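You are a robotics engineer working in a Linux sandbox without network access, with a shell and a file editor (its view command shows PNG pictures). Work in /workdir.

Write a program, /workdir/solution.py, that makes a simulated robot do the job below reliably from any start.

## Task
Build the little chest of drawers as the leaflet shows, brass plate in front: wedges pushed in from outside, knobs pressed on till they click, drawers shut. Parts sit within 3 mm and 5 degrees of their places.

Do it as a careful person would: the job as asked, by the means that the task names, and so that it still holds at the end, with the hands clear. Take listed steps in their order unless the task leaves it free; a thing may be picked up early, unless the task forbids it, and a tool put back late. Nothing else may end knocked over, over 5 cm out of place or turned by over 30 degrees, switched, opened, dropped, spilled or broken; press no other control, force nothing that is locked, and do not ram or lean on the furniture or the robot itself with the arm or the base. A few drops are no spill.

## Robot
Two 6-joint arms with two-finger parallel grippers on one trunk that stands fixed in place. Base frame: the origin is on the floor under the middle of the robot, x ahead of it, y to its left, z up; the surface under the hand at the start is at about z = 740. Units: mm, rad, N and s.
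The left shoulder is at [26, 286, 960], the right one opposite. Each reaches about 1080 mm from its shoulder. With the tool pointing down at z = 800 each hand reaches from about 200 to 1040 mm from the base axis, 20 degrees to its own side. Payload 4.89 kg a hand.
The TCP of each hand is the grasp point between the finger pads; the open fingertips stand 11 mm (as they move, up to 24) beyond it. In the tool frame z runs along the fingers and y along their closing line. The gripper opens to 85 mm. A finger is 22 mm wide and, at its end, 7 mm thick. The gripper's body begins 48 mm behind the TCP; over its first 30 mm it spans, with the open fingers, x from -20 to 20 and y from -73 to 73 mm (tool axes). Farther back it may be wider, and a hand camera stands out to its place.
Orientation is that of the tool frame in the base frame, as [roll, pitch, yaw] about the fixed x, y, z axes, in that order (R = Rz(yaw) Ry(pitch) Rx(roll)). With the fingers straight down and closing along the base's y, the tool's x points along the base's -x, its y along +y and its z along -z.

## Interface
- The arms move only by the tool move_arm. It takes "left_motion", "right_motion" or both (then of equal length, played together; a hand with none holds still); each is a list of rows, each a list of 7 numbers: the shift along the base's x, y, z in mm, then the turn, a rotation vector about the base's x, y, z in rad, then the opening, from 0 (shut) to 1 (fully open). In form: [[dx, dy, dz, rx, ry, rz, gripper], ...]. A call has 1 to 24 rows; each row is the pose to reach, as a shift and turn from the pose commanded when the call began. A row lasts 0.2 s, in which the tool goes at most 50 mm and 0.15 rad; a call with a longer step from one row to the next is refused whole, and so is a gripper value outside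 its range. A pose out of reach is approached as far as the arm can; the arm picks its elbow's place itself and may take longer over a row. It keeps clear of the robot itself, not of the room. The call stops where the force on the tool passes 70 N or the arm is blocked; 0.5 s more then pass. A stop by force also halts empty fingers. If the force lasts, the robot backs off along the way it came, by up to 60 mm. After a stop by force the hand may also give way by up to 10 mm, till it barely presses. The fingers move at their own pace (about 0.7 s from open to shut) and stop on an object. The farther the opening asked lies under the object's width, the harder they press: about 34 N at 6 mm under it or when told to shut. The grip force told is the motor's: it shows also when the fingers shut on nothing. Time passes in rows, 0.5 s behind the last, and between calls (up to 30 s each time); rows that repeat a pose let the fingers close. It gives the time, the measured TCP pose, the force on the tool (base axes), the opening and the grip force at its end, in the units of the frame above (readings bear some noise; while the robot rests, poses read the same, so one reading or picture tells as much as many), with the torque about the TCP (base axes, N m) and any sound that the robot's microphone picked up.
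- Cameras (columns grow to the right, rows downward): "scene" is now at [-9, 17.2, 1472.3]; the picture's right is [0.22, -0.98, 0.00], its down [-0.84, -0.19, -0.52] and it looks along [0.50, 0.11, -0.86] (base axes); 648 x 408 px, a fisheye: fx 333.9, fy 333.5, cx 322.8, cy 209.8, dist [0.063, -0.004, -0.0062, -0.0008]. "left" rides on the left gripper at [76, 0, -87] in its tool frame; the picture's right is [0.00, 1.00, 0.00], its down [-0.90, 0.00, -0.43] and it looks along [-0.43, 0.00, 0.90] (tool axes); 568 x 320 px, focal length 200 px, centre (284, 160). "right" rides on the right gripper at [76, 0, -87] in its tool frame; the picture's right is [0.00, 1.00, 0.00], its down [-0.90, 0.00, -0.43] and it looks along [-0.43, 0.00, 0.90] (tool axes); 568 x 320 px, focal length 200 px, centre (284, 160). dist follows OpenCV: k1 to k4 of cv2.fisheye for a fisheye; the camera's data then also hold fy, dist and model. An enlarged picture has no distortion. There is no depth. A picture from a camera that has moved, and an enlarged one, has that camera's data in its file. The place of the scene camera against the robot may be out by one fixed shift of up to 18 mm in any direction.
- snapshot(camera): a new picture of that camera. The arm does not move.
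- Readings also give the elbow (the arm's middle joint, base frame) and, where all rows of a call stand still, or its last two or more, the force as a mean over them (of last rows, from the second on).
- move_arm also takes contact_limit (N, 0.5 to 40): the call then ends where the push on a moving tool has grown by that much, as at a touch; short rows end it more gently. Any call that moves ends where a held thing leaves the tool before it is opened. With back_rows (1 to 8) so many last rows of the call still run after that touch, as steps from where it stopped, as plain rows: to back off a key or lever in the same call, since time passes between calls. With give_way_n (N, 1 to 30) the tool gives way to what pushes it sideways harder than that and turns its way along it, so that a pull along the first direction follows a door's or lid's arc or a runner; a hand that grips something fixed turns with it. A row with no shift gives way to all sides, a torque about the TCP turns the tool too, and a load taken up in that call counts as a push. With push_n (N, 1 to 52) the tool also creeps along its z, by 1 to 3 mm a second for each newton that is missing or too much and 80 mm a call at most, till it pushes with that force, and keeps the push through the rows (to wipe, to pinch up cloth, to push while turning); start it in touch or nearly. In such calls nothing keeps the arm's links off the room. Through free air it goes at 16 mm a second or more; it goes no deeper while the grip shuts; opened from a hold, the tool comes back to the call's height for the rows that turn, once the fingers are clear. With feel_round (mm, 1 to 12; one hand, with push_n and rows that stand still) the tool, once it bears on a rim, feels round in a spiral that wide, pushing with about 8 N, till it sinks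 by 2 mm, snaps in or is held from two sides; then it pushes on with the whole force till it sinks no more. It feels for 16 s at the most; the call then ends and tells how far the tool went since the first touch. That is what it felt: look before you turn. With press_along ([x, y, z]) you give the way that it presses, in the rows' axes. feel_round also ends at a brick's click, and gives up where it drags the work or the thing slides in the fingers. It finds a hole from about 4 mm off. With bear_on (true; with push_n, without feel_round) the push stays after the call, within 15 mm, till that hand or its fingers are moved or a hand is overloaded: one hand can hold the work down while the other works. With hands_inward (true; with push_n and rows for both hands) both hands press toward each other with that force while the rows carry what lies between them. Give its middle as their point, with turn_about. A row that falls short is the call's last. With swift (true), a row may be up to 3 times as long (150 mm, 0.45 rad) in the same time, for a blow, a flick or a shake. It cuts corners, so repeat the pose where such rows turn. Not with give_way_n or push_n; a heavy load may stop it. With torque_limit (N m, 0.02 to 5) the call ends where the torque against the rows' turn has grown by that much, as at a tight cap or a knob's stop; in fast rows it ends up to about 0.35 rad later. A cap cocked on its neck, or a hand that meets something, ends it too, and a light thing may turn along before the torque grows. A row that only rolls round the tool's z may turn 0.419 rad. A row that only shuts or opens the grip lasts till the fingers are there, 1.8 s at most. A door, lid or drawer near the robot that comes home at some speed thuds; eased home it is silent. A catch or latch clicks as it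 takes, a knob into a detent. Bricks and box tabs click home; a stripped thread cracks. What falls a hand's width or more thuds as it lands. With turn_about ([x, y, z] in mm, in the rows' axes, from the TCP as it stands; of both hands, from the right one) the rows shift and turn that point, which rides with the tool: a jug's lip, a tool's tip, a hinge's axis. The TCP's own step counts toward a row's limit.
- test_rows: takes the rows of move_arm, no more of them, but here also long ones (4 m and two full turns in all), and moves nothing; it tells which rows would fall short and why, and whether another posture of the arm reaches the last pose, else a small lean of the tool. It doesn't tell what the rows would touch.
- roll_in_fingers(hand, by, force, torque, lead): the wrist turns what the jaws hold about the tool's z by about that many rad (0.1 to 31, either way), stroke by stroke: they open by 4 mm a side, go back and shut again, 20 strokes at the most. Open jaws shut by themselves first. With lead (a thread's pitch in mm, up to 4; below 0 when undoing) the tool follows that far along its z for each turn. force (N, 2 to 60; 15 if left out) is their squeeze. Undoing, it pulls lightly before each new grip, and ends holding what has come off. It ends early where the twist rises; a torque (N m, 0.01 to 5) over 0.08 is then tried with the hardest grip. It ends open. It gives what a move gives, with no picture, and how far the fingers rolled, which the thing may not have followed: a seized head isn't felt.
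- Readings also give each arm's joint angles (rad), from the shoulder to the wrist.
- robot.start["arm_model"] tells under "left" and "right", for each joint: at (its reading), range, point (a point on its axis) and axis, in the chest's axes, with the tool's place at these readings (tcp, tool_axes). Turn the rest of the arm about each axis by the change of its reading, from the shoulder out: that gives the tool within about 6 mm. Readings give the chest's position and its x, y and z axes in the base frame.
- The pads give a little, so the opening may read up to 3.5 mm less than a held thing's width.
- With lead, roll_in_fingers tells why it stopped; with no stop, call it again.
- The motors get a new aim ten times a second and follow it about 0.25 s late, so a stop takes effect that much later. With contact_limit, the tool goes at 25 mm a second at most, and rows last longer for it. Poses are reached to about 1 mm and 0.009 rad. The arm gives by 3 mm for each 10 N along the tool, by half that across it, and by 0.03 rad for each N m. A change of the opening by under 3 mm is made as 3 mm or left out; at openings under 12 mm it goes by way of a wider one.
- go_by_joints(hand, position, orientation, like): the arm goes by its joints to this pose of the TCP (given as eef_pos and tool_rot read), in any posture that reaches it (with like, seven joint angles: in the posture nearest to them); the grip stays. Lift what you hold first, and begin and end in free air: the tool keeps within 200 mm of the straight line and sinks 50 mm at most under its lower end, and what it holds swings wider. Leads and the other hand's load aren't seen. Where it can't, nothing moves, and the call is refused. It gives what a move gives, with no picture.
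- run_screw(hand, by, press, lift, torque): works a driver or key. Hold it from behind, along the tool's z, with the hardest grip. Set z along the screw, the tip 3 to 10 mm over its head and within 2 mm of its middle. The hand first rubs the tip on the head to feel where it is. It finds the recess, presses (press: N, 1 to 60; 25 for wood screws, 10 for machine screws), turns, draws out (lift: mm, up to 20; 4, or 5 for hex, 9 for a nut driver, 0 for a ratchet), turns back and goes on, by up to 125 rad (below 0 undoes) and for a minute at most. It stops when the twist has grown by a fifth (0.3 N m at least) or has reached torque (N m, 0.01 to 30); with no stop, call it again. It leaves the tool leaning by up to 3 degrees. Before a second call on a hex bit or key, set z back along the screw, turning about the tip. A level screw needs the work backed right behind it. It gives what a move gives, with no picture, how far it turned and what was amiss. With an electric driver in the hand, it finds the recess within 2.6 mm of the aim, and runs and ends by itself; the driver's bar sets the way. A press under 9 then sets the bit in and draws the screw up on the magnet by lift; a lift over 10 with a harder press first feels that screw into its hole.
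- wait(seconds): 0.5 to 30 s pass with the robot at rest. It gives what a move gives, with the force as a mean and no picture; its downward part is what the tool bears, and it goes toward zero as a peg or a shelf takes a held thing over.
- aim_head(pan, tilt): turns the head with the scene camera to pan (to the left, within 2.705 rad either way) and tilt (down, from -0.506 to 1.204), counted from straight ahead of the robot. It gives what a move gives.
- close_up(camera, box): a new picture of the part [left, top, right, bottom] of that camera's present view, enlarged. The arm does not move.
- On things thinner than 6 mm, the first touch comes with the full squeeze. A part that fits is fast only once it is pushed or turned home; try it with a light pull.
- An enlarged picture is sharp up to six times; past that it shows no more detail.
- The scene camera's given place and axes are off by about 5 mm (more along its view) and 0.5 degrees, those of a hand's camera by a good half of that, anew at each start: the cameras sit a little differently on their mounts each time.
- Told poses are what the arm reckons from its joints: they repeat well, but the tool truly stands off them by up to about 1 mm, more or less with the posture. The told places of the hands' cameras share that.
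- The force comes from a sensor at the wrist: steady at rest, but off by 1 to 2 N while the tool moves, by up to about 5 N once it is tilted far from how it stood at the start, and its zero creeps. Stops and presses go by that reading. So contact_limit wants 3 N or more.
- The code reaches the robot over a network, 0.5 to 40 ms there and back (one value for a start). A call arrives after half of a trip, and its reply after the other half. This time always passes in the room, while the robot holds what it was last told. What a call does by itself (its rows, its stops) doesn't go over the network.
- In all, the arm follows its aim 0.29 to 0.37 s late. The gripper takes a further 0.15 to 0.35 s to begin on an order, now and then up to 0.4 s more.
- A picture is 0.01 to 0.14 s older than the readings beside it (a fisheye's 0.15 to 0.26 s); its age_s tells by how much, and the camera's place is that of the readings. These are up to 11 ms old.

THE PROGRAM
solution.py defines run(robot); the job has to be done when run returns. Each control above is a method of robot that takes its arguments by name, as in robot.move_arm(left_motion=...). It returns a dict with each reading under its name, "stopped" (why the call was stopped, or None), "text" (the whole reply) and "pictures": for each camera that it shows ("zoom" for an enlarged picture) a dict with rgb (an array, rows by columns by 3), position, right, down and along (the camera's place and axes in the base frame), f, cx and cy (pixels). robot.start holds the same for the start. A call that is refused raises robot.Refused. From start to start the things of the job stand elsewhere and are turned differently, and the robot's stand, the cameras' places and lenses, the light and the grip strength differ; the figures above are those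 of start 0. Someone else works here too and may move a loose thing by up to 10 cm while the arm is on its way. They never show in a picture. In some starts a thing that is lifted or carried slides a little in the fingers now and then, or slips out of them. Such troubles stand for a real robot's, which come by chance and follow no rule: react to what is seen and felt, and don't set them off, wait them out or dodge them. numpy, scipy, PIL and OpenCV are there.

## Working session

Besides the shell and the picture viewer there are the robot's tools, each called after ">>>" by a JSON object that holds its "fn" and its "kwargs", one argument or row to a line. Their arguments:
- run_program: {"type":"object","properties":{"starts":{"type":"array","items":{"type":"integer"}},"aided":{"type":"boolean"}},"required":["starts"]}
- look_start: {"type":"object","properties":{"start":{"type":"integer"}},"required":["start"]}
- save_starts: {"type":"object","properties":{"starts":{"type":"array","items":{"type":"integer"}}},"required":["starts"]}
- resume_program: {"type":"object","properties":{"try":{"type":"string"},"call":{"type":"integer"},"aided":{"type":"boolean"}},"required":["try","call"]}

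Start 0 reads:
clock: 0.0
left_eef_pos: [537.4, 158.5, 1055.4]
left_tool_rot: [3.141, 0.0, -3.141]
left_ft_force: [0.0, 0.0, 0.0]
left_wrist_torque: [0.0, 0.0, 0.0]
left_grip_width: 85.3
left_finger_force: 0.0
left_joint angles: [0.251, 0.106, 0.0, 1.684, 1.791, 1.571, 0.251]
left_elbow: [102.1, 402.0, 1382.8]
right_eef_pos: [604.6, -339.0, 1020.3]
right_tool_rot: [-3.141, 0.0, 3.14]
right_ft_force: [0.0, 0.0, 0.0]
right_wrist_torque: [0.0, 0.0, 0.0]
right_grip_width: 85.3
right_finger_force: 0.0
right_joint angles: [-0.098, 0.143, 0.0, 1.735, 1.878, 1.571, -0.098]
right_elbow: [121.2, -419.0, 1380.9]
chest position: [-0.0, 0.1, 959.8]
chest axes: [[1.0, -0.0004, 0.0], [0.0004, 1.0, 0.0], [0.0, 0.0, 1.0]]
head pan, tilt: [0.22, 1.03]
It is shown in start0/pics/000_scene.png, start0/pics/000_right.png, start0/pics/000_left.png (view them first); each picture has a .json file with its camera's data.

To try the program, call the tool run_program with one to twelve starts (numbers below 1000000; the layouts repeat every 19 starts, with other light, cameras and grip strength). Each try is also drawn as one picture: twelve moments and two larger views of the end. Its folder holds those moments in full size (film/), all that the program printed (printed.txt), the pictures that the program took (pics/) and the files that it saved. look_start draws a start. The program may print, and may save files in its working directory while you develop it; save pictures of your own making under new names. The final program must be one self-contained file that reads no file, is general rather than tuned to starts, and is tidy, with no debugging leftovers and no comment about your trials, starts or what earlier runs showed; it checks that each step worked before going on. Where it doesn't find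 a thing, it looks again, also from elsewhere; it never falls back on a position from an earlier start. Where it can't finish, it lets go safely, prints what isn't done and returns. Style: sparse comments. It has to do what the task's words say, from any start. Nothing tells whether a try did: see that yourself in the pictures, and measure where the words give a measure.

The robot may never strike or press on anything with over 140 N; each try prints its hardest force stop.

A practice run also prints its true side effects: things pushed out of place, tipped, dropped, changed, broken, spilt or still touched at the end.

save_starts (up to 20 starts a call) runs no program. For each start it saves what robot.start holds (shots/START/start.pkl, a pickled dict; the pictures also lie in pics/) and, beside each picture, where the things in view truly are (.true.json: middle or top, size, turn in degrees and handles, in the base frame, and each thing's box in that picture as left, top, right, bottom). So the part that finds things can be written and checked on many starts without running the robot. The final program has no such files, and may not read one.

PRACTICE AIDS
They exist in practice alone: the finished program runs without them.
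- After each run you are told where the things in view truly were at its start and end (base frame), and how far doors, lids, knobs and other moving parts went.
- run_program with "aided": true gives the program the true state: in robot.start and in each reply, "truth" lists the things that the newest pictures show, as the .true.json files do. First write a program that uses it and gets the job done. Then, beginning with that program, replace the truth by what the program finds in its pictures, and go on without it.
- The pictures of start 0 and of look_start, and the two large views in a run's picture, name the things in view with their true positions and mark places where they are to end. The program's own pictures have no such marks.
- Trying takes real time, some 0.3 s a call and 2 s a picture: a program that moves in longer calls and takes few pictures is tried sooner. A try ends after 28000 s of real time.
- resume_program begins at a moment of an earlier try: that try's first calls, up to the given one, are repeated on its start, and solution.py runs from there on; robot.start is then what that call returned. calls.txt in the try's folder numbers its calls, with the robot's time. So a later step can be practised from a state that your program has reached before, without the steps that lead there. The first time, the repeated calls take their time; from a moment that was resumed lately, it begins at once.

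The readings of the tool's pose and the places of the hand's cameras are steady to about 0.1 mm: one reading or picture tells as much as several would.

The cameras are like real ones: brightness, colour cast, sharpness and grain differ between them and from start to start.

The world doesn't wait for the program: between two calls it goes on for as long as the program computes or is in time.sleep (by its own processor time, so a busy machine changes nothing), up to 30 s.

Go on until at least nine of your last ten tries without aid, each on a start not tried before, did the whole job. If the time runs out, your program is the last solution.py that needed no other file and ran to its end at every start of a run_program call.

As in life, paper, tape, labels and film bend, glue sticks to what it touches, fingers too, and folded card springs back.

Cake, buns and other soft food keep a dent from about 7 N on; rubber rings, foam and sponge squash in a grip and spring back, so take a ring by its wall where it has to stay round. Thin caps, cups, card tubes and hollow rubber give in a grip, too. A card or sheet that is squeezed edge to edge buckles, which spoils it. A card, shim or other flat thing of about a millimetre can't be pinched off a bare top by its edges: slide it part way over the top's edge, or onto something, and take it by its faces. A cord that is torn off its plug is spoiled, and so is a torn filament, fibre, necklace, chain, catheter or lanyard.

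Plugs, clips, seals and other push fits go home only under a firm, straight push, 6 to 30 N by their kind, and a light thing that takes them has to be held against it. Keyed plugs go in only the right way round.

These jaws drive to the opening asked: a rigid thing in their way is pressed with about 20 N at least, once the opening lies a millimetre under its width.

```bash
cd /workdir; ls -laR . | head -50; cat start0/pics/*.json; nproc; free -g; python3 -c "import cv2, numpy, scipy; print(cv2.__version__, numpy.__version__, scipy.__version__)"
```

```text
.:
total 16
drwxr-xr-x  4 agent agent 4096 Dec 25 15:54 .
drwxr-xr-x 22 root  root  4096 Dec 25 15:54 ..
drwxr-xr-x  2 agent agent 4096 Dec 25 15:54 pics
drwxr-xr-x  3 agent agent 4096 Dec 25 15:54 start0

./pics:
total 8
drwxr-xr-x 2 agent agent 4096 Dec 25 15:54 .
drwxr-xr-x 4 agent agent 4096 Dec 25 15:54 ..

./start0:
total 12
drwxr-xr-x 3 agent agent 4096 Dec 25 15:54 .
drwxr-xr-x 4 agent agent 4096 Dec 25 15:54 ..
drwxr-xr-x 2 agent agent 4096 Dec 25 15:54 pics

./start0/pics:
total 924
drwxr-xr-x 2 agent agent   4096 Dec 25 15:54 .
drwxr-xr-x 3 agent agent   4096 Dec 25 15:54 ..
-rw-r--r-- 1 agent agent    191 Jan  1  1970 000_left.json
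-rw-r--r-- 1 agent agent 258107 Jan  1  1970 000_left.png
-rw-r--r-- 1 agent agent    194 Jan  1  1970 000_right.json
-rw-r--r-- 1 agent agent 239170 Jan  1  1970 000_right.png
-rw-r--r-- 1 agent agent    267 Jan  1  1970 000_scene.json
-rw-r--r-- 1 agent agent 418995 Jan  1  1970 000_scene.png
{"position": [461.4, 157.5, 1141.5], "right": [-0.0002, 1.0, 0.0001], "down": [0.9024, 0.0001, 0.431], "along": [0.431, 0.0002, -0.9024], "f": 200.3, "cx": 284.0, "cy": 160.0, "age_s": 0.022}{"position": [527.7, -338.3, 1106.9], "right": [0.0005, 1.0, -0.0003], "down": [0.9024, -0.0003, 0.431], "along": [0.431, -0.0004, -0.9024], "f": 200.3, "cx": 284.0, "cy": 160.0, "age_s": 0.025}{"position": [-9.0, 17.2, 1472.3], "right": [0.2177, -0.976, 0.0], "down": [-0.8364, -0.1866, -0.5154], "along": [0.503, 0.1122, -0.857], "f": 333.9, "cx": 322.8, "cy": 209.8, "fy": 333.5, "dist": [0.063, -0.004, -0.0062, -0.0008], "model": "fisheye", "age_s": 0.181}2
               total        used        free      shared  buff/cache   available
Mem:               3           0           3           0           0           3
Swap:              0           0           0
4.12.0 2.3.5 1.16.1
```

View /workdir/start0/pics/000_scene.png

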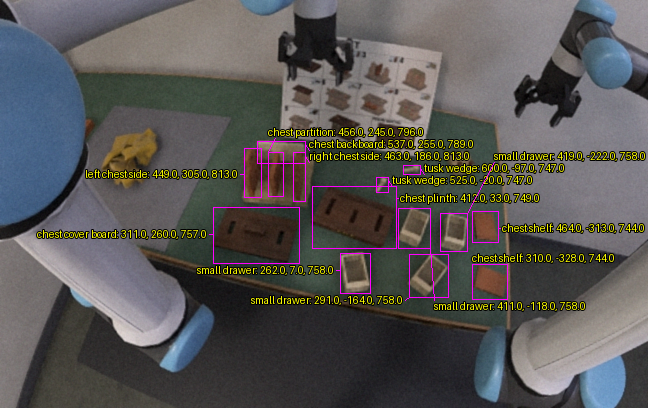

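View /workdir/start0/pics/000_right.png

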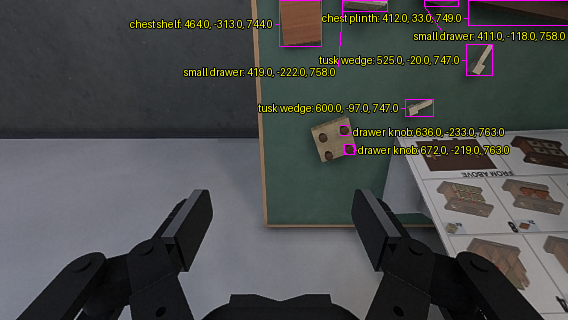

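View /workdir/start0/pics/000_left.png

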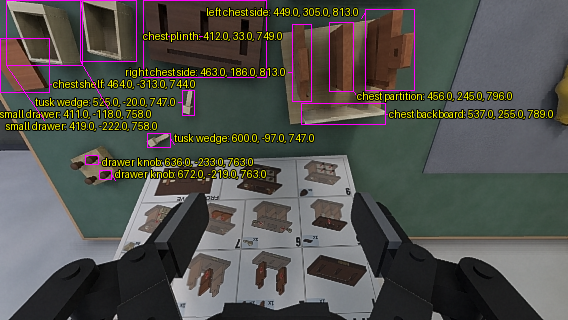

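>>> {"fn": "save_starts", "kwargs": {
  "starts": [0,1,2,3,4,5,6,7,8,9,10,11,12,13,14,15,16,17,18]
}}

```text
shots/0: start.pkl, pics/000_scene.true.json, pics/000_right.true.json, pics/000_left.true.json
shots/1: start.pkl, pics/000_scene.true.json, pics/000_right.true.json, pics/000_left.true.json
shots/2: start.pkl, pics/000_scene.true.json, pics/000_right.true.json, pics/000_left.true.json
shots/3: start.pkl, pics/000_scene.true.json, pics/000_right.true.json, pics/000_left.true.json
shots/4: start.pkl, pics/000_scene.true.json, pics/000_right.true.json, pics/000_left.true.json
shots/5: start.pkl, pics/000_scene.true.json, pics/000_right.true.json, pics/000_left.true.json
shots/6: start.pkl, pics/000_scene.true.json, pics/000_right.true.json, pics/000_left.true.json
shots/7: start.pkl, pics/000_scene.true.json, pics/000_right.true.json, pics/000_left.true.json
shots/8: start.pkl, pics/000_scene.true.json, pics/000_right.true.json, pics/000_left.true.json
shots/9: start.pkl, pics/000_scene.true.json, pics/000_right.true.json, pics/000_left.true.json
shots/10: start.pkl, pics/000_scene.true.json, pics/000_right.true.json, pics/000_left.true.json
shots/11: start.pkl, pics/000_scene.true.json, pics/000_right.true.json, pics/000_left.true.json
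shots/12: start.pkl, pics/000_scene.true.json, pics/000_right.true.json, pics/000_left.true.json
shots/13: start.pkl, pics/000_scene.true.json, pics/000_right.true.json, pics/000_left.true.json
shots/14: start.pkl, pics/000_scene.true.json, pics/000_right.true.json, pics/000_left.true.json
shots/15: start.pkl, pics/000_scene.true.json, pics/000_right.true.json, pics/000_left.true.json
shots/16: start.pkl, pics/000_scene.true.json, pics/000_right.true.json, pics/000_left.true.json
shots/17: start.pkl, pics/000_scene.true.json, pics/000_right.true.json, pics/000_left.true.json
shots/18: start.pkl, pics/000_scene.true.json, pics/000_right.true.json, pics/000_left.true.json
```

```bash
cd /workdir; ls -R shots/0; cat shots/0/pics/000_scene.true.json; echo; cat shots/0/pics/000_right.true.json; python3 -c "
import pickle
d=pickle.load(open('shots/0/start.pkl','rb'))
for k,v in d.items():
    if k!='pictures': print(k,':',v)
print({k:{a:(b if a!='rgb' else b.shape) for a,b in v.items()} for k,v in d['pictures'].items()})
"
```

```text
shots/0:
pics
start.pkl

shots/0/pics:
000_left.json
000_left.png
000_left.true.json
000_right.json
000_right.png
000_right.true.json
000_scene.json
000_scene.png
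000_scene.true.json
{"time_s": 0.0, "things": [{"name": "chest plinth", "centre": [412.0, 33.0, 749.0], "size": [184.0, 112.0, 18.0], "yaw": -99.0, "tilt": 0, "foot_top_z": [740.0, 758.0], "box": [312, 186, 396, 248]}, {"name": "left chest side", "centre": [449.0, 305.0, 813.0], "size": [12.0, 92.0, 128.0], "yaw": -83.0, "tilt": 0, "foot_top_z": [749.0, 877.0], "box": [244, 148, 261, 197]}, {"name": "right chest side", "centre": [463.0, 186.0, 813.0], "size": [12.0, 92.0, 128.0], "yaw": -83.0, "tilt": 0, "foot_top_z": [749.0, 877.0], "box": [293, 152, 305, 201]}, {"name": "chest partition", "centre": [456.0, 245.0, 796.0], "size": [12.0, 80.0, 95.0], "yaw": -83.0, "tilt": 0, "foot_top_z": [749.0, 844.0], "box": [268, 152, 283, 196]}, {"name": "chest backboard", "centre": [537.0, 255.0, 789.0], "size": [122.0, 6.0, 85.0], "yaw": -83.0, "tilt": 0, "foot_top_z": [746.0, 831.0], "box": [257, 141, 305, 163]}, {"name": "chest shelf", "centre": [310.0, -328.0, 744.0], "size": [58.0, 80.0, 8.0], "yaw": 169.0, "tilt": 0, "foot_top_z": [740.0, 748.0], "box": [472, 264, 507, 299]}, {"name": "chest shelf", "centre": [464.0, -313.0, 744.0], "size": [58.0, 80.0, 8.0], "yaw": -83.0, "tilt": 0, "foot_top_z": [740.0, 748.0], "box": [472, 211, 498, 242]}, {"name": "chest cover board", "centre": [311.0, 260.0, 757.0], "size": [192.0, 112.0, 34.0], "yaw": -89.0, "tilt": 0, "foot_top_z": [740.0, 774.0], "box": [213, 207, 299, 263]}, {"name": "tusk wedge", "centre": [525.0, -20.0, 747.0], "size": [44.0, 14.0, 14.0], "yaw": 161.0, "tilt": 0, "foot_top_z": [740.0, 754.0], "box": [376, 177, 388, 192]}, {"name": "tusk wedge", "centre": [600.0, -97.0, 747.0], "size": [44.0, 14.0, 14.0], "yaw": 114.0, "tilt": 0, "foot_top_z": [740.0, 754.0], "box": [403, 165, 420, 174]}, {"name": "small drawer", "centre":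 [262.0, 7.0, 758.0], "size": [51.0, 36.0, 80.0], "yaw": -69.0, "tilt": 90, "foot_top_z": [740.0, 776.0], "box": [340, 253, 370, 293]}, {"name": "small drawer", "centre": [291.0, -164.0, 758.0], "size": [51.0, 36.0, 80.0], "yaw": -120.0, "tilt": 90, "foot_top_z": [740.0, 776.0], "box": [409, 254, 448, 297]}, {"name": "small drawer", "centre": [411.0, -118.0, 758.0], "size": [51.0, 36.0, 80.0], "yaw": -104.0, "tilt": 90, "foot_top_z": [740.0, 776.0], "box": [398, 208, 430, 248]}, {"name": "small drawer", "centre": [419.0, -222.0, 758.0], "size": [51.0, 36.0, 80.0], "yaw": -96.0, "tilt": 90, "foot_top_z": [740.0, 776.0], "box": [440, 213, 467, 251]}, {"name": "drawer knob", "centre": [636.0, -233.0, 763.0], "size": [15.0, 15.0, 26.0], "yaw": -69.0, "tilt": 0, "foot_top_z": [750.0, 776.0]}, {"name": "drawer knob", "centre": [672.0, -219.0, 763.0], "size": [15.0, 15.0, 26.0], "yaw": -69.0, "tilt": 0, "foot_top_z": [750.0, 776.0]}]}
{"time_s": 0.0, "things": [{"name": "chest plinth", "centre": [412.0, 33.0, 749.0], "size": [184.0, 112.0, 18.0], "yaw": -99.0, "tilt": 0, "foot_top_z": [740.0, 758.0], "box": [468, 0, 568, 25]}, {"name": "left chest side", "centre": [449.0, 305.0, 813.0], "size": [12.0, 92.0, 128.0], "yaw": -83.0, "tilt": 0, "foot_top_z": [749.0, 877.0]}, {"name": "right chest side", "centre": [463.0, 186.0, 813.0], "size": [12.0, 92.0, 128.0], "yaw": -83.0, "tilt": 0, "foot_top_z": [749.0, 877.0]}, {"name": "chest partition", "centre": [456.0, 245.0, 796.0], "size": [12.0, 80.0, 95.0], "yaw": -83.0, "tilt": 0, "foot_top_z": [749.0, 844.0]}, {"name": "chest backboard", "centre": [537.0, 255.0, 789.0], "size": [122.0, 6.0, 85.0], "yaw": -83.0, "tilt": 0, "foot_top_z": [746.0, 831.0]}, {"name": "chest shelf", "centre": [310.0, -328.0, 744.0], "size": [58.0, 80.0, 8.0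], "yaw": 169.0, "tilt": 0, "foot_top_z": [740.0, 748.0]}, {"name": "chest shelf", "centre": [464.0, -313.0, 744.0], "size": [58.0, 80.0, 8.0], "yaw": -83.0, "tilt": 0, "foot_top_z": [740.0, 748.0], "box": [279, 0, 321, 46]}, {"name": "chest cover board", "centre": [311.0, 260.0, 757.0], "size": [192.0, 112.0, 34.0], "yaw": -89.0, "tilt": 0, "foot_top_z": [740.0, 774.0]}, {"name": "tusk wedge", "centre": [525.0, -20.0, 747.0], "size": [44.0, 14.0, 14.0], "yaw": 161.0, "tilt": 0, "foot_top_z": [740.0, 754.0], "box": [466, 44, 492, 75]}, {"name": "tusk wedge", "centre": [600.0, -97.0, 747.0], "size": [44.0, 14.0, 14.0], "yaw": 114.0, "tilt": 0, "foot_top_z": [740.0, 754.0], "box": [405, 99, 433, 116]}, {"name": "small drawer", "centre": [262.0, 7.0, 758.0], "size": [51.0, 36.0, 80.0], "yaw": -69.0, "tilt": 90, "foot_top_z": [740.0, 776.0]}, {"name": "small drawer", "centre": [291.0, -164.0, 758.0], "size": [51.0, 36.0, 80.0], "yaw": -120.0, "tilt": 90, "foot_top_z": [740.0, 776.0]}, {"name": "small drawer", "centre": [411.0, -118.0, 758.0], "size": [51.0, 36.0, 80.0], "yaw": -104.0, "tilt": 90, "foot_top_z": [740.0, 776.0], "box": [424, 0, 458, 6]}, {"name": "small drawer", "centre": [419.0, -222.0, 758.0], "size": [51.0, 36.0, 80.0], "yaw": -96.0, "tilt": 90, "foot_top_z": [740.0, 776.0], "box": [342, 0, 387, 11]}, {"name": "drawer knob", "centre": [636.0, -233.0, 763.0], "size": [15.0, 15.0, 26.0], "yaw": -69.0, "tilt": 0, "foot_top_z": [750.0, 776.0], "box": [339, 125, 349, 135]}, {"name": "drawer knob", "centre": [672.0, -219.0, 763.0], "size": [15.0, 15.0, 26.0], "yaw": -69.0, "tilt": 0, "foot_top_z": [750.0, 776.0], "box": [344, 144, 354, 154]}]}stopped : None
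text : clock: 0.0
left_eef_pos: [537.4, 158.5, 1055.4]
left_tool_rot: [3.141, 0.0, -3.141]
left_ft_force: [0.0, 0.0, 0.0]
left_wrist_torque: [0.0, 0.0, 0.0]
left_grip_width: 85.3
left_finger_force: 0.0
left_joint angles: [0.251, 0.106, 0.0, 1.684, 1.791, 1.571, 0.251]
left_elbow: [102.1, 402.0, 1382.8]
right_eef_pos: [604.6, -339.0, 1020.3]
right_tool_rot: [-3.141, 0.0, 3.14]
right_ft_force: [0.0, 0.0, 0.0]
right_wrist_torque: [0.0, 0.0, 0.0]
right_grip_width: 85.3
right_finger_force: 0.0
right_joint angles: [-0.098, 0.143, 0.0, 1.735, 1.878, 1.571, -0.098]
right_elbow: [121.2, -419.0, 1380.9]
chest position: [-0.0, 0.1, 959.8]
chest axes: [[1.0, -0.0004, 0.0], [0.0004, 1.0, 0.0], [0.0, 0.0, 1.0]]
head pan, tilt: [0.22, 1.03]
clock : 0.0
left_eef_pos : [537.4, 158.5, 1055.4]
left_tool_rot : [3.141, 0.0, -3.141]
left_ft_force : [0.0, 0.0, 0.0]
left_wrist_torque : [0.0, 0.0, 0.0]
left_grip_width : 85.3
left_finger_force : 0.0
left_joint angles : [0.251, 0.106, 0.0, 1.684, 1.791, 1.571, 0.251]
left_elbow : [102.1, 402.0, 1382.8]
right_eef_pos : [604.6, -339.0, 1020.3]
right_tool_rot : [-3.141, 0.0, 3.14]
right_ft_force : [0.0, 0.0, 0.0]
right_wrist_torque : [0.0, 0.0, 0.0]
right_grip_width : 85.3
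right_finger_force : 0.0
right_joint angles : [-0.098, 0.143, 0.0, 1.735, 1.878, 1.571, -0.098]
right_elbow : [121.2, -419.0, 1380.9]
chest position : [-0.0, 0.1, 959.8]
chest axes : [[1.0, -0.0004, 0.0], [0.0004, 1.0, 0.0], [0.0, 0.0, 1.0]]
head pan, tilt : [0.22, 1.03]
arm_model : {'left': {'at': [0.25168, 0.10559, 0.0, 1.68459, 1.79088, 1.57045, 0.25185], 'range': [[-2.96706, 2.96706], [-1.65806, 1.95477], [0.0, 0.0], [0.03491, 2.86234], [-1.15192, 4.76475], [-2.96706, 2.96706], [-3.05433, 3.05433]], 'point': [[60.0, 420.0, 0.0], [25.6, 286.3, 0.0], [25.6, 286.3, 0.0], [101.6, 402.1, 422.6], [472.2, 306.8, 337.3], [440.6, 183.8, 337.3], [537.5, 158.8, 237.4]], 'axis': [[0.0, 0.0, -1.0], [0.249, 0.9685, 0.0], [0.0, 0.0, 0.0], [0.249, 0.9685, 0.0], [-0.249, -0.9685, 0.0], [0.9685, -0.249, 0.0006], [-0.0005, 0.0006, 1.0]], 'slides': [False, False, False, False, False, False, False], 'tcp': [537.5, 158.8, 95.3], 'tool_axes': [[-1.0, -0.0001, -0.0005], [-0.0001, 1.0, -0.0006], [0.0005, -0.0006, -1.0]]}, 'right': {'at': [-0.09756, 0.14277, 0.0, 1.73486, 1.87832, 1.57132, -0.09687], 'range': [[-2.96706, 2.96706], [-1.65806, 1.95477], [0.0, 0.0], [0.03491, 2.86234], [-1.15192, 4.76475], [-2.96706, 2.96706], [-3.05433, 3.05433]], 'point': [[60.0, -420.0, 0.0], [73.4, -282.7, 0.0], [73.4, -282.7, 0.0], [120.9, -418.9, 420.7], [492.8, -455.3, 302.3], [505.1, -328.9, 302.3], [604.7, -338.7, 202.4]], 'axis': [[0.0, 0.0, 1.0], [0.0973, 0.9953, 0.0], [0.0, 0.0, 0.0], [0.0973, 0.9953, 0.0], [-0.0973, -0.9953, 0.0], [-0.9953, 0.0973, -0.0007], [0.0006, -0.0006, -1.0]], 'slides': [False, False, False, False, False, False, False], 'tcp': [604.8, -338.8, 60.3], 'tool_axes': [[-1.0, 0.0005, -0.0006], [0.0005, 1.0, -0.0006], [0.0006, -0.0006, -1.0]]}}
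{'scene': {'position': array([  -9. ,   17.2, 1472.3]), 'right': array([ 0.2177, -0.976 ,  0.    ]), 'down': array([-0.8364, -0.1866, -0.5154]), 'along': array([ 0.503 ,  0.1122, -0.857 ]), 'f': 333.9, 'cx': 322.8, 'cy': 209.8, 'fy': 333.5, 'dist': array([ 0.063 , -0.004 , -0.0062, -0.0008]), 'model': 'fisheye', 'age_s': 0.181, 'rgb': (408, 648, 3)}, 'right': {'position': array([ 527.7, -338.3, 1106.9]), 'right': array([ 5.e-04,  1.e+00, -3.e-04]), 'down': array([ 9.024e-01, -3.000e-04,  4.310e-01]), 'along': array([ 4.310e-01, -4.000e-04, -9.024e-01]), 'f': 200.3, 'cx': 284.0, 'cy': 160.0, 'age_s': 0.025, 'rgb': (320, 568, 3)}, 'left': {'position': array([ 461.4,  157.5, 1141.5]), 'right': array([-2.e-04,  1.e+00,  1.e-04]), 'down': array([9.024e-01, 1.000e-04, 4.310e-01]), 'along': array([ 4.310e-01,  2.000e-04, -9.024e-01]), 'f': 200.3, 'cx': 284.0, 'cy': 160.0, 'age_s': 0.022, 'rgb': (320, 568, 3)}}
```

```bash
cd /workdir; python3 - <<'E'
import json,glob
for s in range(19):
    seen={}
    for c in ['scene','left','right']:
        for t in json.load(open(f'shots/{s}/pics/000_{c}.true.json'))['things']:
            seen[(t['name'],tuple(t['centre']))]=t
    print('== start',s)
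    out=[]
    for k,t in seen.items():
        out.append(f"{t['name'].replace('chest ','').replace('small ','').replace('drawer knob','knob').replace('tusk ','')}{[int(x) for x in t['centre']]}y{int(t['yaw'])}"+(f"s{[int(x) for x in t['size']]}" if s<3 else ''))
    print('; '.join(out))
E
python3 - <<'E'
from PIL import Image
ims=[Image.open(f'/workdir/shots/{s}/pics/000_scene.png') for s in range(1,10)]
W,H=648,408
m=Image.new('RGB',(W*3,H*3))
for i,im in enumerate(ims): m.paste(im,((i%3)*W,(i//3)*H))
m.save('/workdir/pics/m1.png')
E
```

```text
== start 0
plinth[412, 33, 749]y-99s[184, 112, 18]; left side[449, 305, 813]y-83s[12, 92, 128]; right side[463, 186, 813]y-83s[12, 92, 128]; partition[456, 245, 796]y-83s[12, 80, 95]; backboard[537, 255, 789]y-83s[122, 6, 85]; shelf[310, -328, 744]y169s[58, 80, 8]; shelf[464, -313, 744]y-83s[58, 80, 8]; cover board[311, 260, 757]y-89s[192, 112, 34]; wedge[525, -20, 747]y161s[44, 14, 14]; wedge[600, -97, 747]y114s[44, 14, 14]; drawer[262, 7, 758]y-69s[51, 36, 80]; drawer[291, -164, 758]y-120s[51, 36, 80]; drawer[411, -118, 758]y-104s[51, 36, 80]; drawer[419, -222, 758]y-96s[51, 36, 80]; knob[636, -233, 763]y-69s[15, 15, 26]; knob[672, -219, 763]y-69s[15, 15, 26]
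== start 1
plinth[692, 154, 749]y122s[184, 112, 18]; left side[924, 274, 813]y-139s[12, 92, 128]; right side[834, 194, 813]y-139s[12, 92, 128]; partition[879, 234, 796]y-139s[12, 80, 95]; backboard[933, 173, 789]y-139s[122, 6, 85]; shelf[378, 28, 744]y-126s[58, 80, 8]; shelf[503, -130, 744]y137s[58, 80, 8]; cover board[864, 418, 757]y45s[192, 112, 34]; wedge[729, -72, 747]y-141s[44, 14, 14]; wedge[676, -162, 747]y34s[44, 14, 14]; drawer[525, 115, 758]y-139s[51, 36, 80]; drawer[485, 33, 758]y-134s[51, 36, 80]; drawer[629, 33, 758]y-134s[51, 36, 80]; drawer[600, -49, 758]y-143s[51, 36, 80]; knob[587, -183, 763]y-145s[15, 15, 26]; knob[609, -214, 763]y-145s[15, 15, 26]
== start 2
plinth[674, 245, 749]y93s[184, 112, 18]; left side[963, 404, 813]y-146s[12, 92, 128]; right side[864, 336, 813]y-146s[12, 92, 128]; partition[913, 370, 796]y-146s[12, 80, 95]; backboard[960, 303, 789]y-146s[122, 6, 85]; shelf[355, 39, 744]y-125s[58, 80, 8]; shelf[447, -33, 744]y-125s[58, 80, 8]; cover board[802, 494, 757]y-139s[192, 112, 34]; wedge[706, 62, 747]y-132s[44, 14, 14]; wedge[645, 19, 747]y172s[44, 14, 14]; drawer[484, 199, 758]y-144s[51, 36, 80]; drawer[449, 103, 758]y-158s[51, 36, 80]; drawer[580, 84, 758]y-133s[51, 36, 80]; drawer[561, -6, 758]y-134s[51, 36, 80]; knob[553, -99, 763]y-144s[15, 15, 26]; knob[575, -129, 763]y-144s[15, 15, 26]
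== start 3
plinth[628, 215, 749]y-76; left side[933, 338, 813]y-124; right side[867, 238, 813]y-124; partition[900, 288, 796]y-124; backboard[968, 243, 789]y-124; shelf[334, 18, 744]y-174; shelf[431, -87, 744]y-133; cover board[800, 414, 757]y-128; wedge[701, 78, 747]y-171; wedge[634, -115, 747]y20; drawer[478, 164, 758]y-130; drawer[415, 111, 758]y-125; drawer[529, 66, 758]y-128; drawer[496, -20, 758]y-144; knob[515, -124, 763]y-150; knob[534, -157, 763]y-150
== start 4
plinth[737, -14, 749]y136; left side[860, 203, 813]y-150; right side[756, 143, 813]y-150; partition[808, 173, 796]y-150; backboard[849, 102, 789]y-150; shelf[517, 171, 744]y19; shelf[648, -261, 744]y-145; cover board[733, 339, 757]y35; wedge[722, -136, 747]y-129; wedge[565, -151, 747]y-81; drawer[591, 94, 758]y-133; drawer[457, 16, 758]y-136; drawer[608, -36, 758]y-132; drawer[459, -82, 758]y-136; knob[490, -175, 763]y-121; knob[534, -168, 747]y157
== start 5
plinth[728, -42, 749]y178; left side[882, 212, 813]y-134; right side[798, 126, 813]y-134; partition[840, 169, 796]y-134; backboard[899, 112, 789]y-134; shelf[347, -153, 744]y-35; shelf[473, -266, 744]y-123; cover board[758, 283, 757]y-140; wedge[669, -182, 747]y-131; wedge[646, -304, 747]y-74; drawer[545, 47, 758]y-132; drawer[419, -25, 758]y-130; drawer[585, -127, 758]y-130; drawer[467, -126, 758]y-154; knob[571, -331, 763]y-142; knob[594, -361, 763]y-142
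== start 6
plinth[730, -6, 749]y-42; left side[936, 132, 813]y-128; right side[862, 38, 813]y-128; partition[899, 85, 796]y-128; backboard[963, 34, 789]y-128; shelf[361, -207, 744]y-155; shelf[434, -329, 744]y-133; cover board[777, 223, 757]y-127; wedge[691, -283, 747]y-126; wedge[560, -260, 747]y96; drawer[567, -57, 758]y-128; drawer[444, -66, 758]y-152; drawer[649, -155, 758]y-104; drawer[486, -193, 758]y-131; knob[531, -341, 763]y-138; knob[557, -369, 763]y-138
== start 7
plinth[689, -109, 749]y-48; left side[835, 97, 813]y-112; right side[790, -15, 813]y-112; partition[812, 41, 796]y-112; backboard[888, 11, 789]y-112; shelf[327, -232, 744]y48; shelf[543, -408, 744]y118; cover board[783, 237, 757]y-130; wedge[660, -238, 747]y115; wedge[611, -321, 747]y5; drawer[492, -72, 758]y-140; drawer[390, -162, 758]y-123; drawer[572, -146, 758]y-134; drawer[529, -247, 758]y-152; knob[463, -300, 763]y-152; board holder[836, 32, 751]y-112
== start 8
plinth[659, 116, 749]y-135; left side[943, 275, 813]y-136; right side[857, 192, 813]y-136; partition[900, 233, 796]y-136; backboard[957, 174, 789]y-136; shelf[308, -78, 744]y134; shelf[424, -157, 744]y-130; cover board[759, 338, 757]y-143; wedge[683, -7, 747]y138; wedge[610, -161, 747]y-163; drawer[477, 110, 758]y-134; drawer[425, -19, 758]y-153; drawer[539, -1, 758]y-115; drawer[510, -106, 758]y-125; knob[509, -210, 763]y-144; knob[531, -241, 763]y-144
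== start 9
plinth[718, 125, 749]y61; left side[956, 340, 813]y-162; right side[842, 302, 813]y-162; partition[899, 321, 796]y-162; backboard[925, 244, 789]y-162; shelf[351, -6, 744]y19; shelf[590, -252, 744]y-38; cover board[770, 440, 757]y-145; wedge[642, -43, 747]y133; wedge[599, -96, 747]y-128; drawer[512, 143, 758]y-121; drawer[440, 93, 758]y-131; drawer[577, 26, 758]y-142; drawer[491, -8, 758]y-116; knob[504, -154, 763]y-121; knob[537, -173, 763]y-121
== start 10
plinth[623, 55, 749]y114; left side[905, 250, 813]y-113; right side[858, 140, 813]y-113; partition[882, 195, 796]y-113; backboard[957, 163, 789]y-113; shelf[390, -188, 744]y59; shelf[656, -388, 744]y144; cover board[786, 338, 757]y38; wedge[719, -117, 747]y41; wedge[645, -188, 747]y72; drawer[426, 19, 758]y-140; drawer[364, -29, 758]y-130; drawer[542, -70, 758]y-147; drawer[504, -162, 758]y-130; knob[470, -221, 747]y-118; leaflet[909, -157, 873]y-132
== start 11
plinth[746, 106, 749]y-119; left side[971, 286, 813]y-148; right side[869, 223, 813]y-148; partition[920, 255, 796]y-148; backboard[963, 185, 789]y-148; shelf[370, -33, 744]y-168; shelf[482, -105, 744]y-138; cover board[757, 358, 757]y-140; wedge[696, -104, 747]y-83; wedge[606, -132, 747]y140; drawer[535, 95, 758]y-147; drawer[452, 27, 758]y-139; drawer[630, 0, 758]y-116; drawer[548, -53, 758]y-144; knob[573, -218, 763]y-125; knob[604, -239, 763]y-125
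== start 12
plinth[748, -104, 749]y-56; left side[965, 136, 813]y-143; right side[869, 64, 813]y-143; partition[917, 100, 796]y-143; backboard[966, 35, 789]y-143; shelf[426, -259, 744]y-61; shelf[595, -483, 744]y-15; cover board[680, 128, 757]y18; wedge[655, -212, 747]y-136; wedge[577, -300, 747]y69; drawer[536, -9, 758]y-134; drawer[377, -138, 758]y-143; drawer[586, -169, 758]y-153; drawer[531, -228, 758]y-141; knob[498, -346, 763]y-159; knob[512, -382, 763]y-159
== start 13
plinth[618, 128, 749]y140; left side[891, 210, 813]y-143; right side[796, 137, 813]y-143; partition[843, 173, 796]y-143; backboard[893, 108, 789]y-143; shelf[335, -95, 744]y56; shelf[453, -179, 744]y-134; cover board[805, 349, 757]y-134; wedge[741, -50, 747]y-103; wedge[672, -180, 747]y44; drawer[498, 79, 758]y-128; drawer[382, 22, 758]y-146; drawer[595, -55, 758]y-141; drawer[483, -92, 758]y-124; knob[509, -228, 763]y-127; knob[539, -251, 763]y-127
== start 14
plinth[405, 26, 749]y1; left side[436, 343, 813]y-83; right side[449, 224, 813]y-83; partition[442, 284, 796]y-83; backboard[524, 293, 789]y-83; shelf[278, -287, 744]y180; shelf[470, -251, 744]y167; cover board[299, 314, 757]y-95; wedge[546, -101, 747]y-135; wedge[697, -149, 747]y1; drawer[277, -94, 758]y-98; drawer[264, -196, 758]y-75; drawer[428, -110, 758]y-110; drawer[367, -230, 758]y-88; knob[598, -290, 763]y-60; knob[666, -250, 746]y41
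== start 15
plinth[706, 194, 749]y87; left side[913, 379, 813]y-123; right side[848, 278, 813]y-123; partition[881, 328, 796]y-123; backboard[949, 284, 789]y-123; shelf[379, 14, 744]y-25; shelf[510, -90, 744]y-143; cover board[827, 501, 757]y-146; wedge[678, -6, 747]y65; wedge[623, -42, 747]y29; drawer[527, 152, 758]y-143; drawer[443, 109, 758]y-120; drawer[592, 61, 758]y-134; drawer[534, 6, 758]y-147; knob[681, -93, 763]y-156; knob[697, -128, 763]y-156
== start 16
plinth[658, 179, 749]y-118; left side[968, 229, 813]y-148; right side[866, 165, 813]y-148; partition[917, 197, 796]y-148; backboard[960, 127, 789]y-148; shelf[394, -71, 744]y-173; shelf[498, -161, 744]y21; cover board[812, 343, 757]y-137; wedge[773, -20, 747]y-131; wedge[691, -121, 747]y-84; drawer[567, 58, 758]y-139; drawer[482, -19, 758]y-150; drawer[636, -33, 758]y-134; drawer[583, -112, 758]y-130; knob[596, -205, 763]y-128; knob[626, -229, 763]y-128
== start 17
plinth[759, 0, 749]y-20; left side[939, 273, 813]y-117; right side[884, 166, 813]y-117; partition[912, 219, 796]y-117; backboard[984, 182, 789]y-117; shelf[365, -88, 744]y-35; shelf[660, -328, 744]y-117; cover board[657, 200, 757]y-145; wedge[710, -177, 747]y-135; wedge[616, -201, 747]y18; drawer[520, 7, 758]y-134; drawer[450, -40, 758]y-128; drawer[636, -82, 758]y-136; drawer[559, -122, 758]y-121; knob[498, -181, 763]y-147; knob[519, -213, 763]y-147
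== start 18
plinth[560, 3, 749]y77; left side[603, 308, 813]y-72; right side[640, 194, 813]y-72; partition[621, 251, 796]y-72; backboard[699, 277, 789]y-72; shelf[401, -367, 744]y-10; shelf[574, -366, 744]y121; cover board[462, 295, 757]y-83; wedge[729, -96, 747]y-52; wedge[735, -175, 747]y36; drawer[405, -99, 758]y-102; drawer[421, -236, 758]y-86; drawer[606, -166, 758]y-100; drawer[527, -258, 758]y-124; knob[726, -282, 763]y-89; knob[773, -241, 746]y67
```

View /workdir/pics/m1.png

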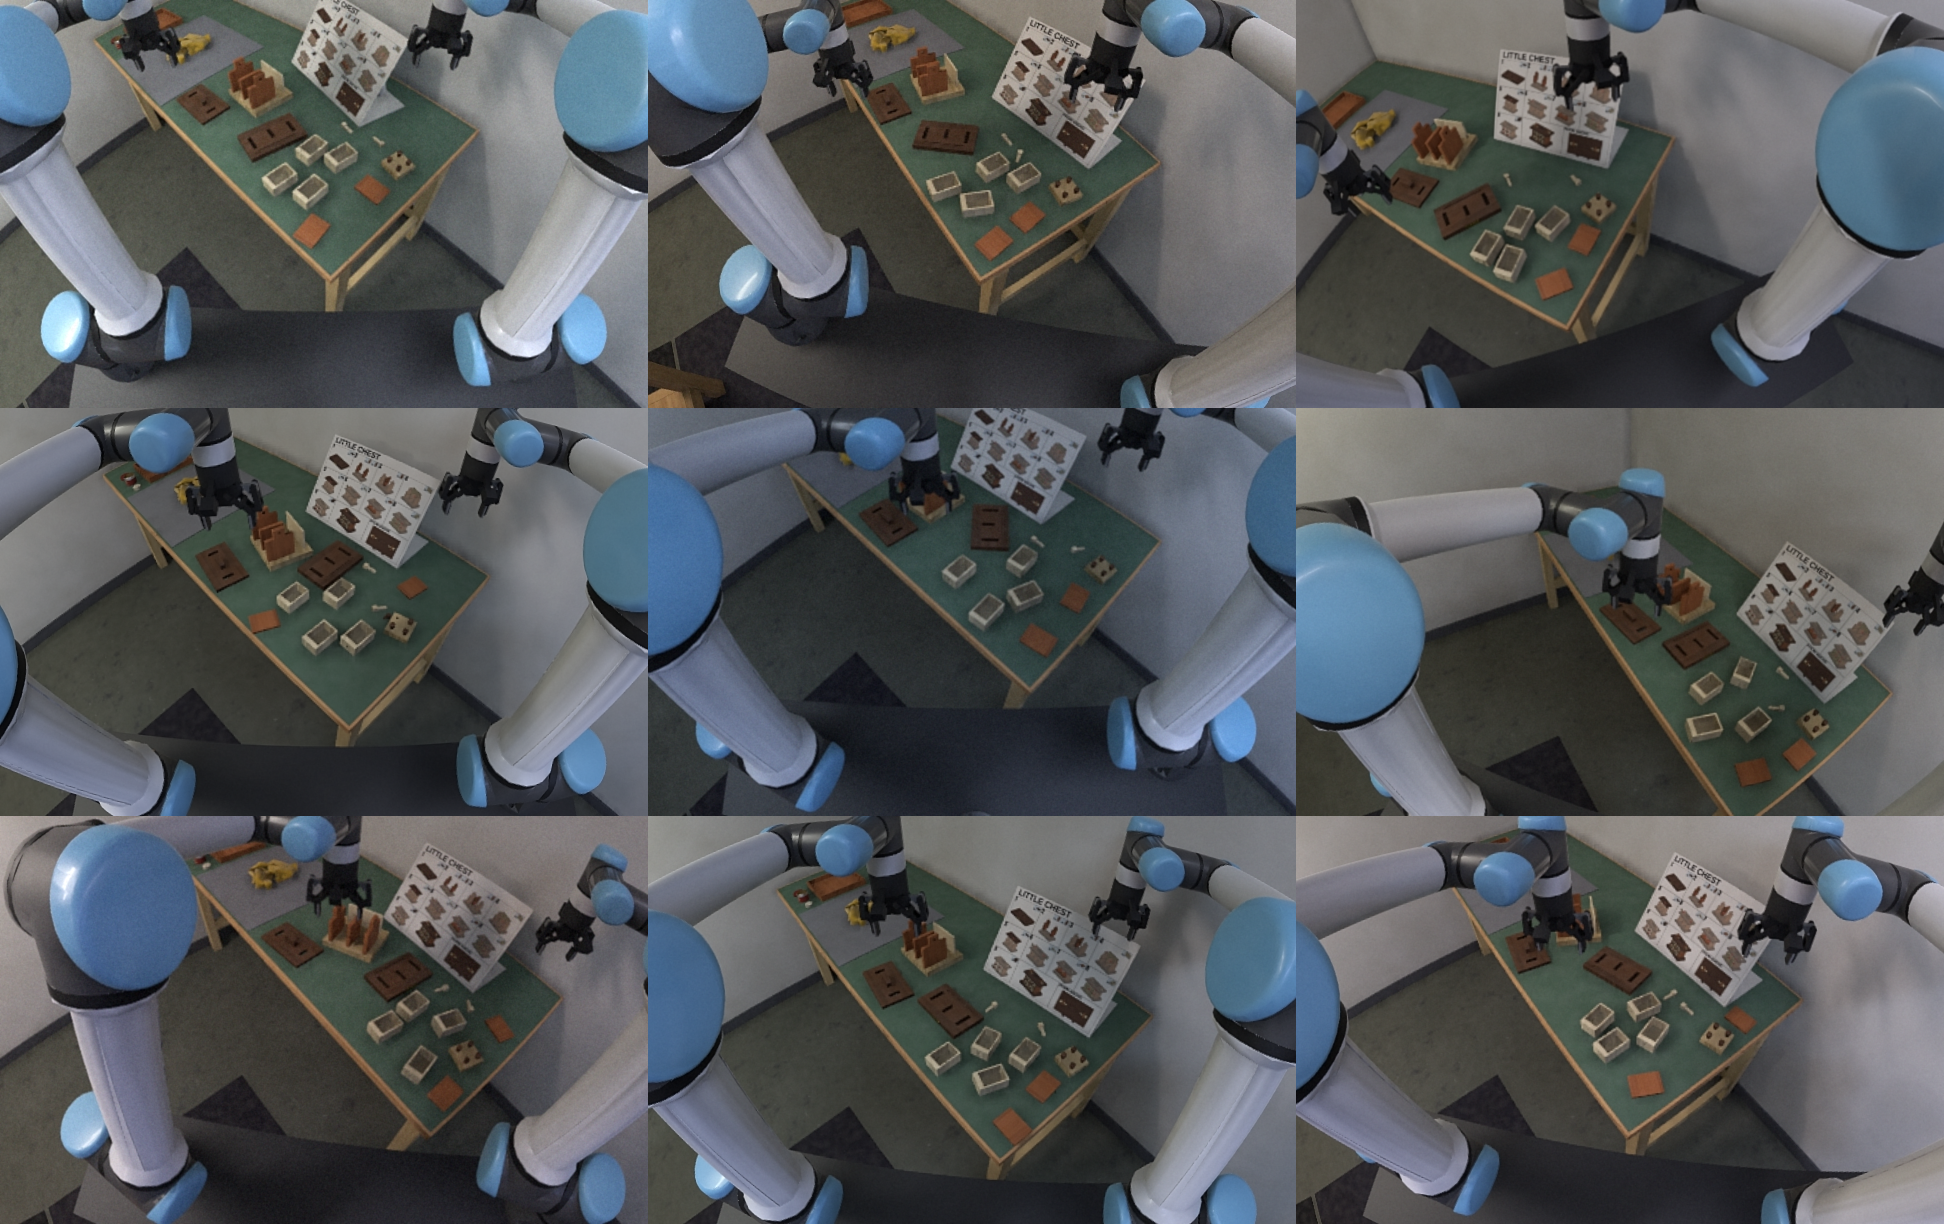

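```bash
cd /workdir; cat > solution.py <<'E'
import numpy as np
from PIL import Image
def run(robot):
    print(robot.start.keys())
    print(robot.start.get('truth'))
    r=robot.aim_head(pan=0.0,tilt=0.75)
    print(r['text'])
    r=robot.move_arm(right_motion=[[-10*i,-15*i,0,0,0,0,1] for i in range(1,15)])
    print(r['text'], r['pictures'].keys())
    r=robot.snapshot(camera='scene')
    print(r['text'], r['pictures'].keys())
E
```

```text
(no output)
```

>>> {"fn": "run_program", "kwargs": {
  "starts": [3],
  "aided": true
}}

```text
start 3: the program ran to its end; ended at 5 s after 3 calls; force stops 0; side effects: none; picture: runs/002_start3/film.png
truly, at the start (base frame, mm): chest plinth middle [628.0, 215.0, 749.0], turned -76.0 degrees; left chest side middle [933.0, 338.0, 813.0], turned -124.0 degrees; right chest side middle [867.0, 238.0, 813.0], turned -124.0 degrees; chest partition middle [900.0, 288.0, 796.0], turned -124.0 degrees; chest backboard middle [968.0, 243.0, 789.0], turned -124.0 degrees; chest shelf middle [334.0, 18.0, 744.0], turned -174.0 degrees; chest shelf middle [431.0, -87.0, 744.0], turned -133.0 degrees; chest cover board middle [800.0, 414.0, 757.0], turned -128.0 degrees; tusk wedge middle [701.0, 78.0, 747.0], turned -171.0 degrees; tusk wedge middle [634.0, -115.0, 747.0], turned 20.0 degrees; small drawer middle [478.0, 164.0, 758.0], turned -130.0 degrees; small drawer middle [415.0, 111.0, 758.0], turned -125.0 degrees; small drawer middle [529.0, 66.0, 758.0], turned -128.0 degrees; small drawer middle [496.0, -20.0, 758.0], turned -144.0 degrees; drawer knob middle [515.0, -124.0, 763.0], turned -150.0 degrees; drawer knob middle [534.0, -157.0, 763.0], turned -150.0 degrees
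truly, at the end (base frame, mm): chest plinth middle [628.0, 215.0, 749.0], turned -76.0 degrees; left chest side middle [933.0, 338.0, 813.0], turned -124.0 degrees; right chest side middle [867.0, 238.0, 813.0], turned -124.0 degrees; chest partition middle [900.0, 288.0, 796.0], turned -124.0 degrees; chest backboard middle [968.0, 243.0, 789.0], turned -124.0 degrees; chest shelf middle [334.0, 18.0, 744.0], turned -174.0 degrees; chest shelf middle [431.0, -87.0, 744.0], turned -133.0 degrees; chest cover board middle [800.0, 414.0, 757.0], turned -128.0 degrees; tusk wedge middle [701.0, 78.0, 747.0], turned -171.0 degrees; tusk wedge middle [634.0, -115.0, 747.0], turned 20.0 degrees; small drawer middle [478.0, 164.0, 758.0], turned -130.0 degrees; small drawer middle [415.0, 111.0, 758.0], turned -125.0 degrees; small drawer middle [529.0, 66.0, 758.0], turned -128.0 degrees; small drawer middle [496.0, -20.0, 758.0], turned -144.0 degrees; drawer knob middle [515.0, -124.0, 763.0], turned -150.0 degrees; drawer knob middle [534.0, -157.0, 763.0], turned -150.0 degrees
'yaw': 20.0, 'tilt': 0, 'foot_top_z': [740.0, 754.0]}, {'name': 'small drawer', 'centre': [478.0, 164.0, 758.0], 'size': [51.0, 36.0, 80.0], 'yaw': -130.0, 'tilt': 90, 'foot_top_z': [740.0, 776.0]}, {'name': 'small drawer', 'centre': [415.0, 111.0, 758.0], 'size': [51.0, 36.0, 80.0], 'yaw': -125.0, 'tilt': 90, 'foot_top_z': [740.0, 776.0]}, {'name': 'small drawer', 'centre': [529.0, 66.0, 758.0], 'size': [51.0, 36.0, 80.0], 'yaw': -128.0, 'tilt': 90, 'foot_top_z': [740.0, 776.0]}, {'name': 'small drawer', 'centre': [496.0, -20.0, 758.0], 'size': [51.0, 36.0, 80.0], 'yaw': -144.0, 'tilt': 90, 'foot_top_z': [740.0, 776.0]}, {'name': 'drawer knob', 'centre': [515.0, -124.0, 763.0], 'size': [15.0,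 15.0, 26.0], 'yaw': -150.0, 'tilt': 0, 'foot_top_z': [750.0, 776.0]}, {'name': 'drawer knob', 'centre': [534.0, -157.0, 763.0], 'size': [15.0, 15.0, 26.0], 'yaw': -150.0, 'tilt': 0, 'foot_top_z': [750.0, 776.0]}]
clock: 1.3
left_eef_pos: [518.1, 365.8, 991.2]
left_tool_rot: [-3.141, 0.0, 3.142]
left_ft_force: [0.1, -0.4, -0.4]
left_wrist_torque: [0.06, 0.02, 0.01]
left_grip_width: 85.1
left_finger_force: 0.1
left_joint angles: [-0.178, -0.047, 0.0, 2.014, 1.965, 1.571, -0.176]
left_elbow: [40.9, 409.8, 1385.1]
right_eef_pos: [536.5, -162.8, 1086.5]
right_tool_rot: [3.141, 0.0, -3.141]
right_ft_force: [0.1, 0.1, 0.0]
right_wrist_torque: [-0.02, 0.01, 0.0]
right_grip_width: 85.1
right_finger_force: 0.0
right_joint angles: [0.244, 0.087, 0.0, 1.625, 1.712, 1.571, 0.246]
right_elbow: [94.1, -404.1, 1383.2]
chest position: [0.1, 0.1, 959.9]
chest axes: [[1.0, 0.0, 0.0], [0.0, 1.0, 0.0], [0.0, 0.0, 1.0]]
head pan, tilt: [0.0, 0.75]
clock: 4.7
left_eef_pos: [518.3, 365.7, 991.2]
left_tool_rot: [-3.141, 0.0, 3.142]
left_ft_force: [-1.3, -0.1, -0.6]
left_wrist_torque: [0.02, -0.2, 0.01]
left_grip_width: 85.1
left_finger_force: 0.1
left_joint angles: [-0.178, -0.047, 0.0, 2.014, 1.965, 1.571, -0.176]
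left_elbow: [40.9, 409.8, 1385.1]
right_eef_pos: [397.1, -372.5, 1086.0]
right_tool_rot: [3.14, 0.002, -3.141]
right_ft_force: [0.4, 0.1, -0.2]
right_wrist_torque: [-0.02, 0.07, -0.02]
right_grip_width: 85.1
right_finger_force: 0.2
right_joint angles: [-0.267, -0.436, 0.0, 2.051, 1.614, 1.569, -0.265]
right_elbow: [-110.8, -366.0, 1345.1]
right joints allow a turn about the tool's z of: [3.316, -2.793]
chest position: [0.2, 0.1, 959.9]
chest axes: [[1.0, -0.0001, -0.0001], [0.0001, 1.0, 0.0], [0.0001, 0.0, 1.0]]
head pan, tilt: [0.0, 0.75] dict_keys([])
taken dict_keys(['scene'])
```

```bash
cd /workdir; ls -R runs/002_start3; cat runs/002_start3/calls.txt; head -c 600 runs/002_start3/printed.txt
```

```text
runs/002_start3:
calls.txt
film
film.png
pics
printed.txt
solution.py

runs/002_start3/film:
00_0s.png
01_0s.png
02_0s.png
03_5s.png
04_5s.png
05_5s.png
06_5s.png
07_5s.png
08_5s.png
09_5s.png
10_5s.png
11_5s.png

runs/002_start3/pics:
000_left.json
000_left.png
000_right.json
000_right.png
000_scene.json
000_scene.png
003_scene.json
003_scene.png
1 1.3 s aim_head
2 4.7 s move_arm
3 4.8 s snapshot
dict_keys(['stopped', 'text', 'clock', 'left_eef_pos', 'left_tool_rot', 'left_ft_force', 'left_wrist_torque', 'left_grip_width', 'left_finger_force', 'left_joint angles', 'left_elbow', 'right_eef_pos', 'right_tool_rot', 'right_ft_force', 'right_wrist_torque', 'right_grip_width', 'right_finger_force', 'right_joint angles', 'right_elbow', 'chest position', 'chest axes', 'head pan, tilt', 'truth', 'pictures', 'arm_model'])
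[{'name': 'chest plinth', 'centre': [628.0, 215.0, 749.0], 'size': [184.0, 112.0, 18.0], 'yaw': -76.0, 'tilt': 0, 'foot_top_z': [740.0, 758.0]}, {'name': 'left chest side', 'ce
```

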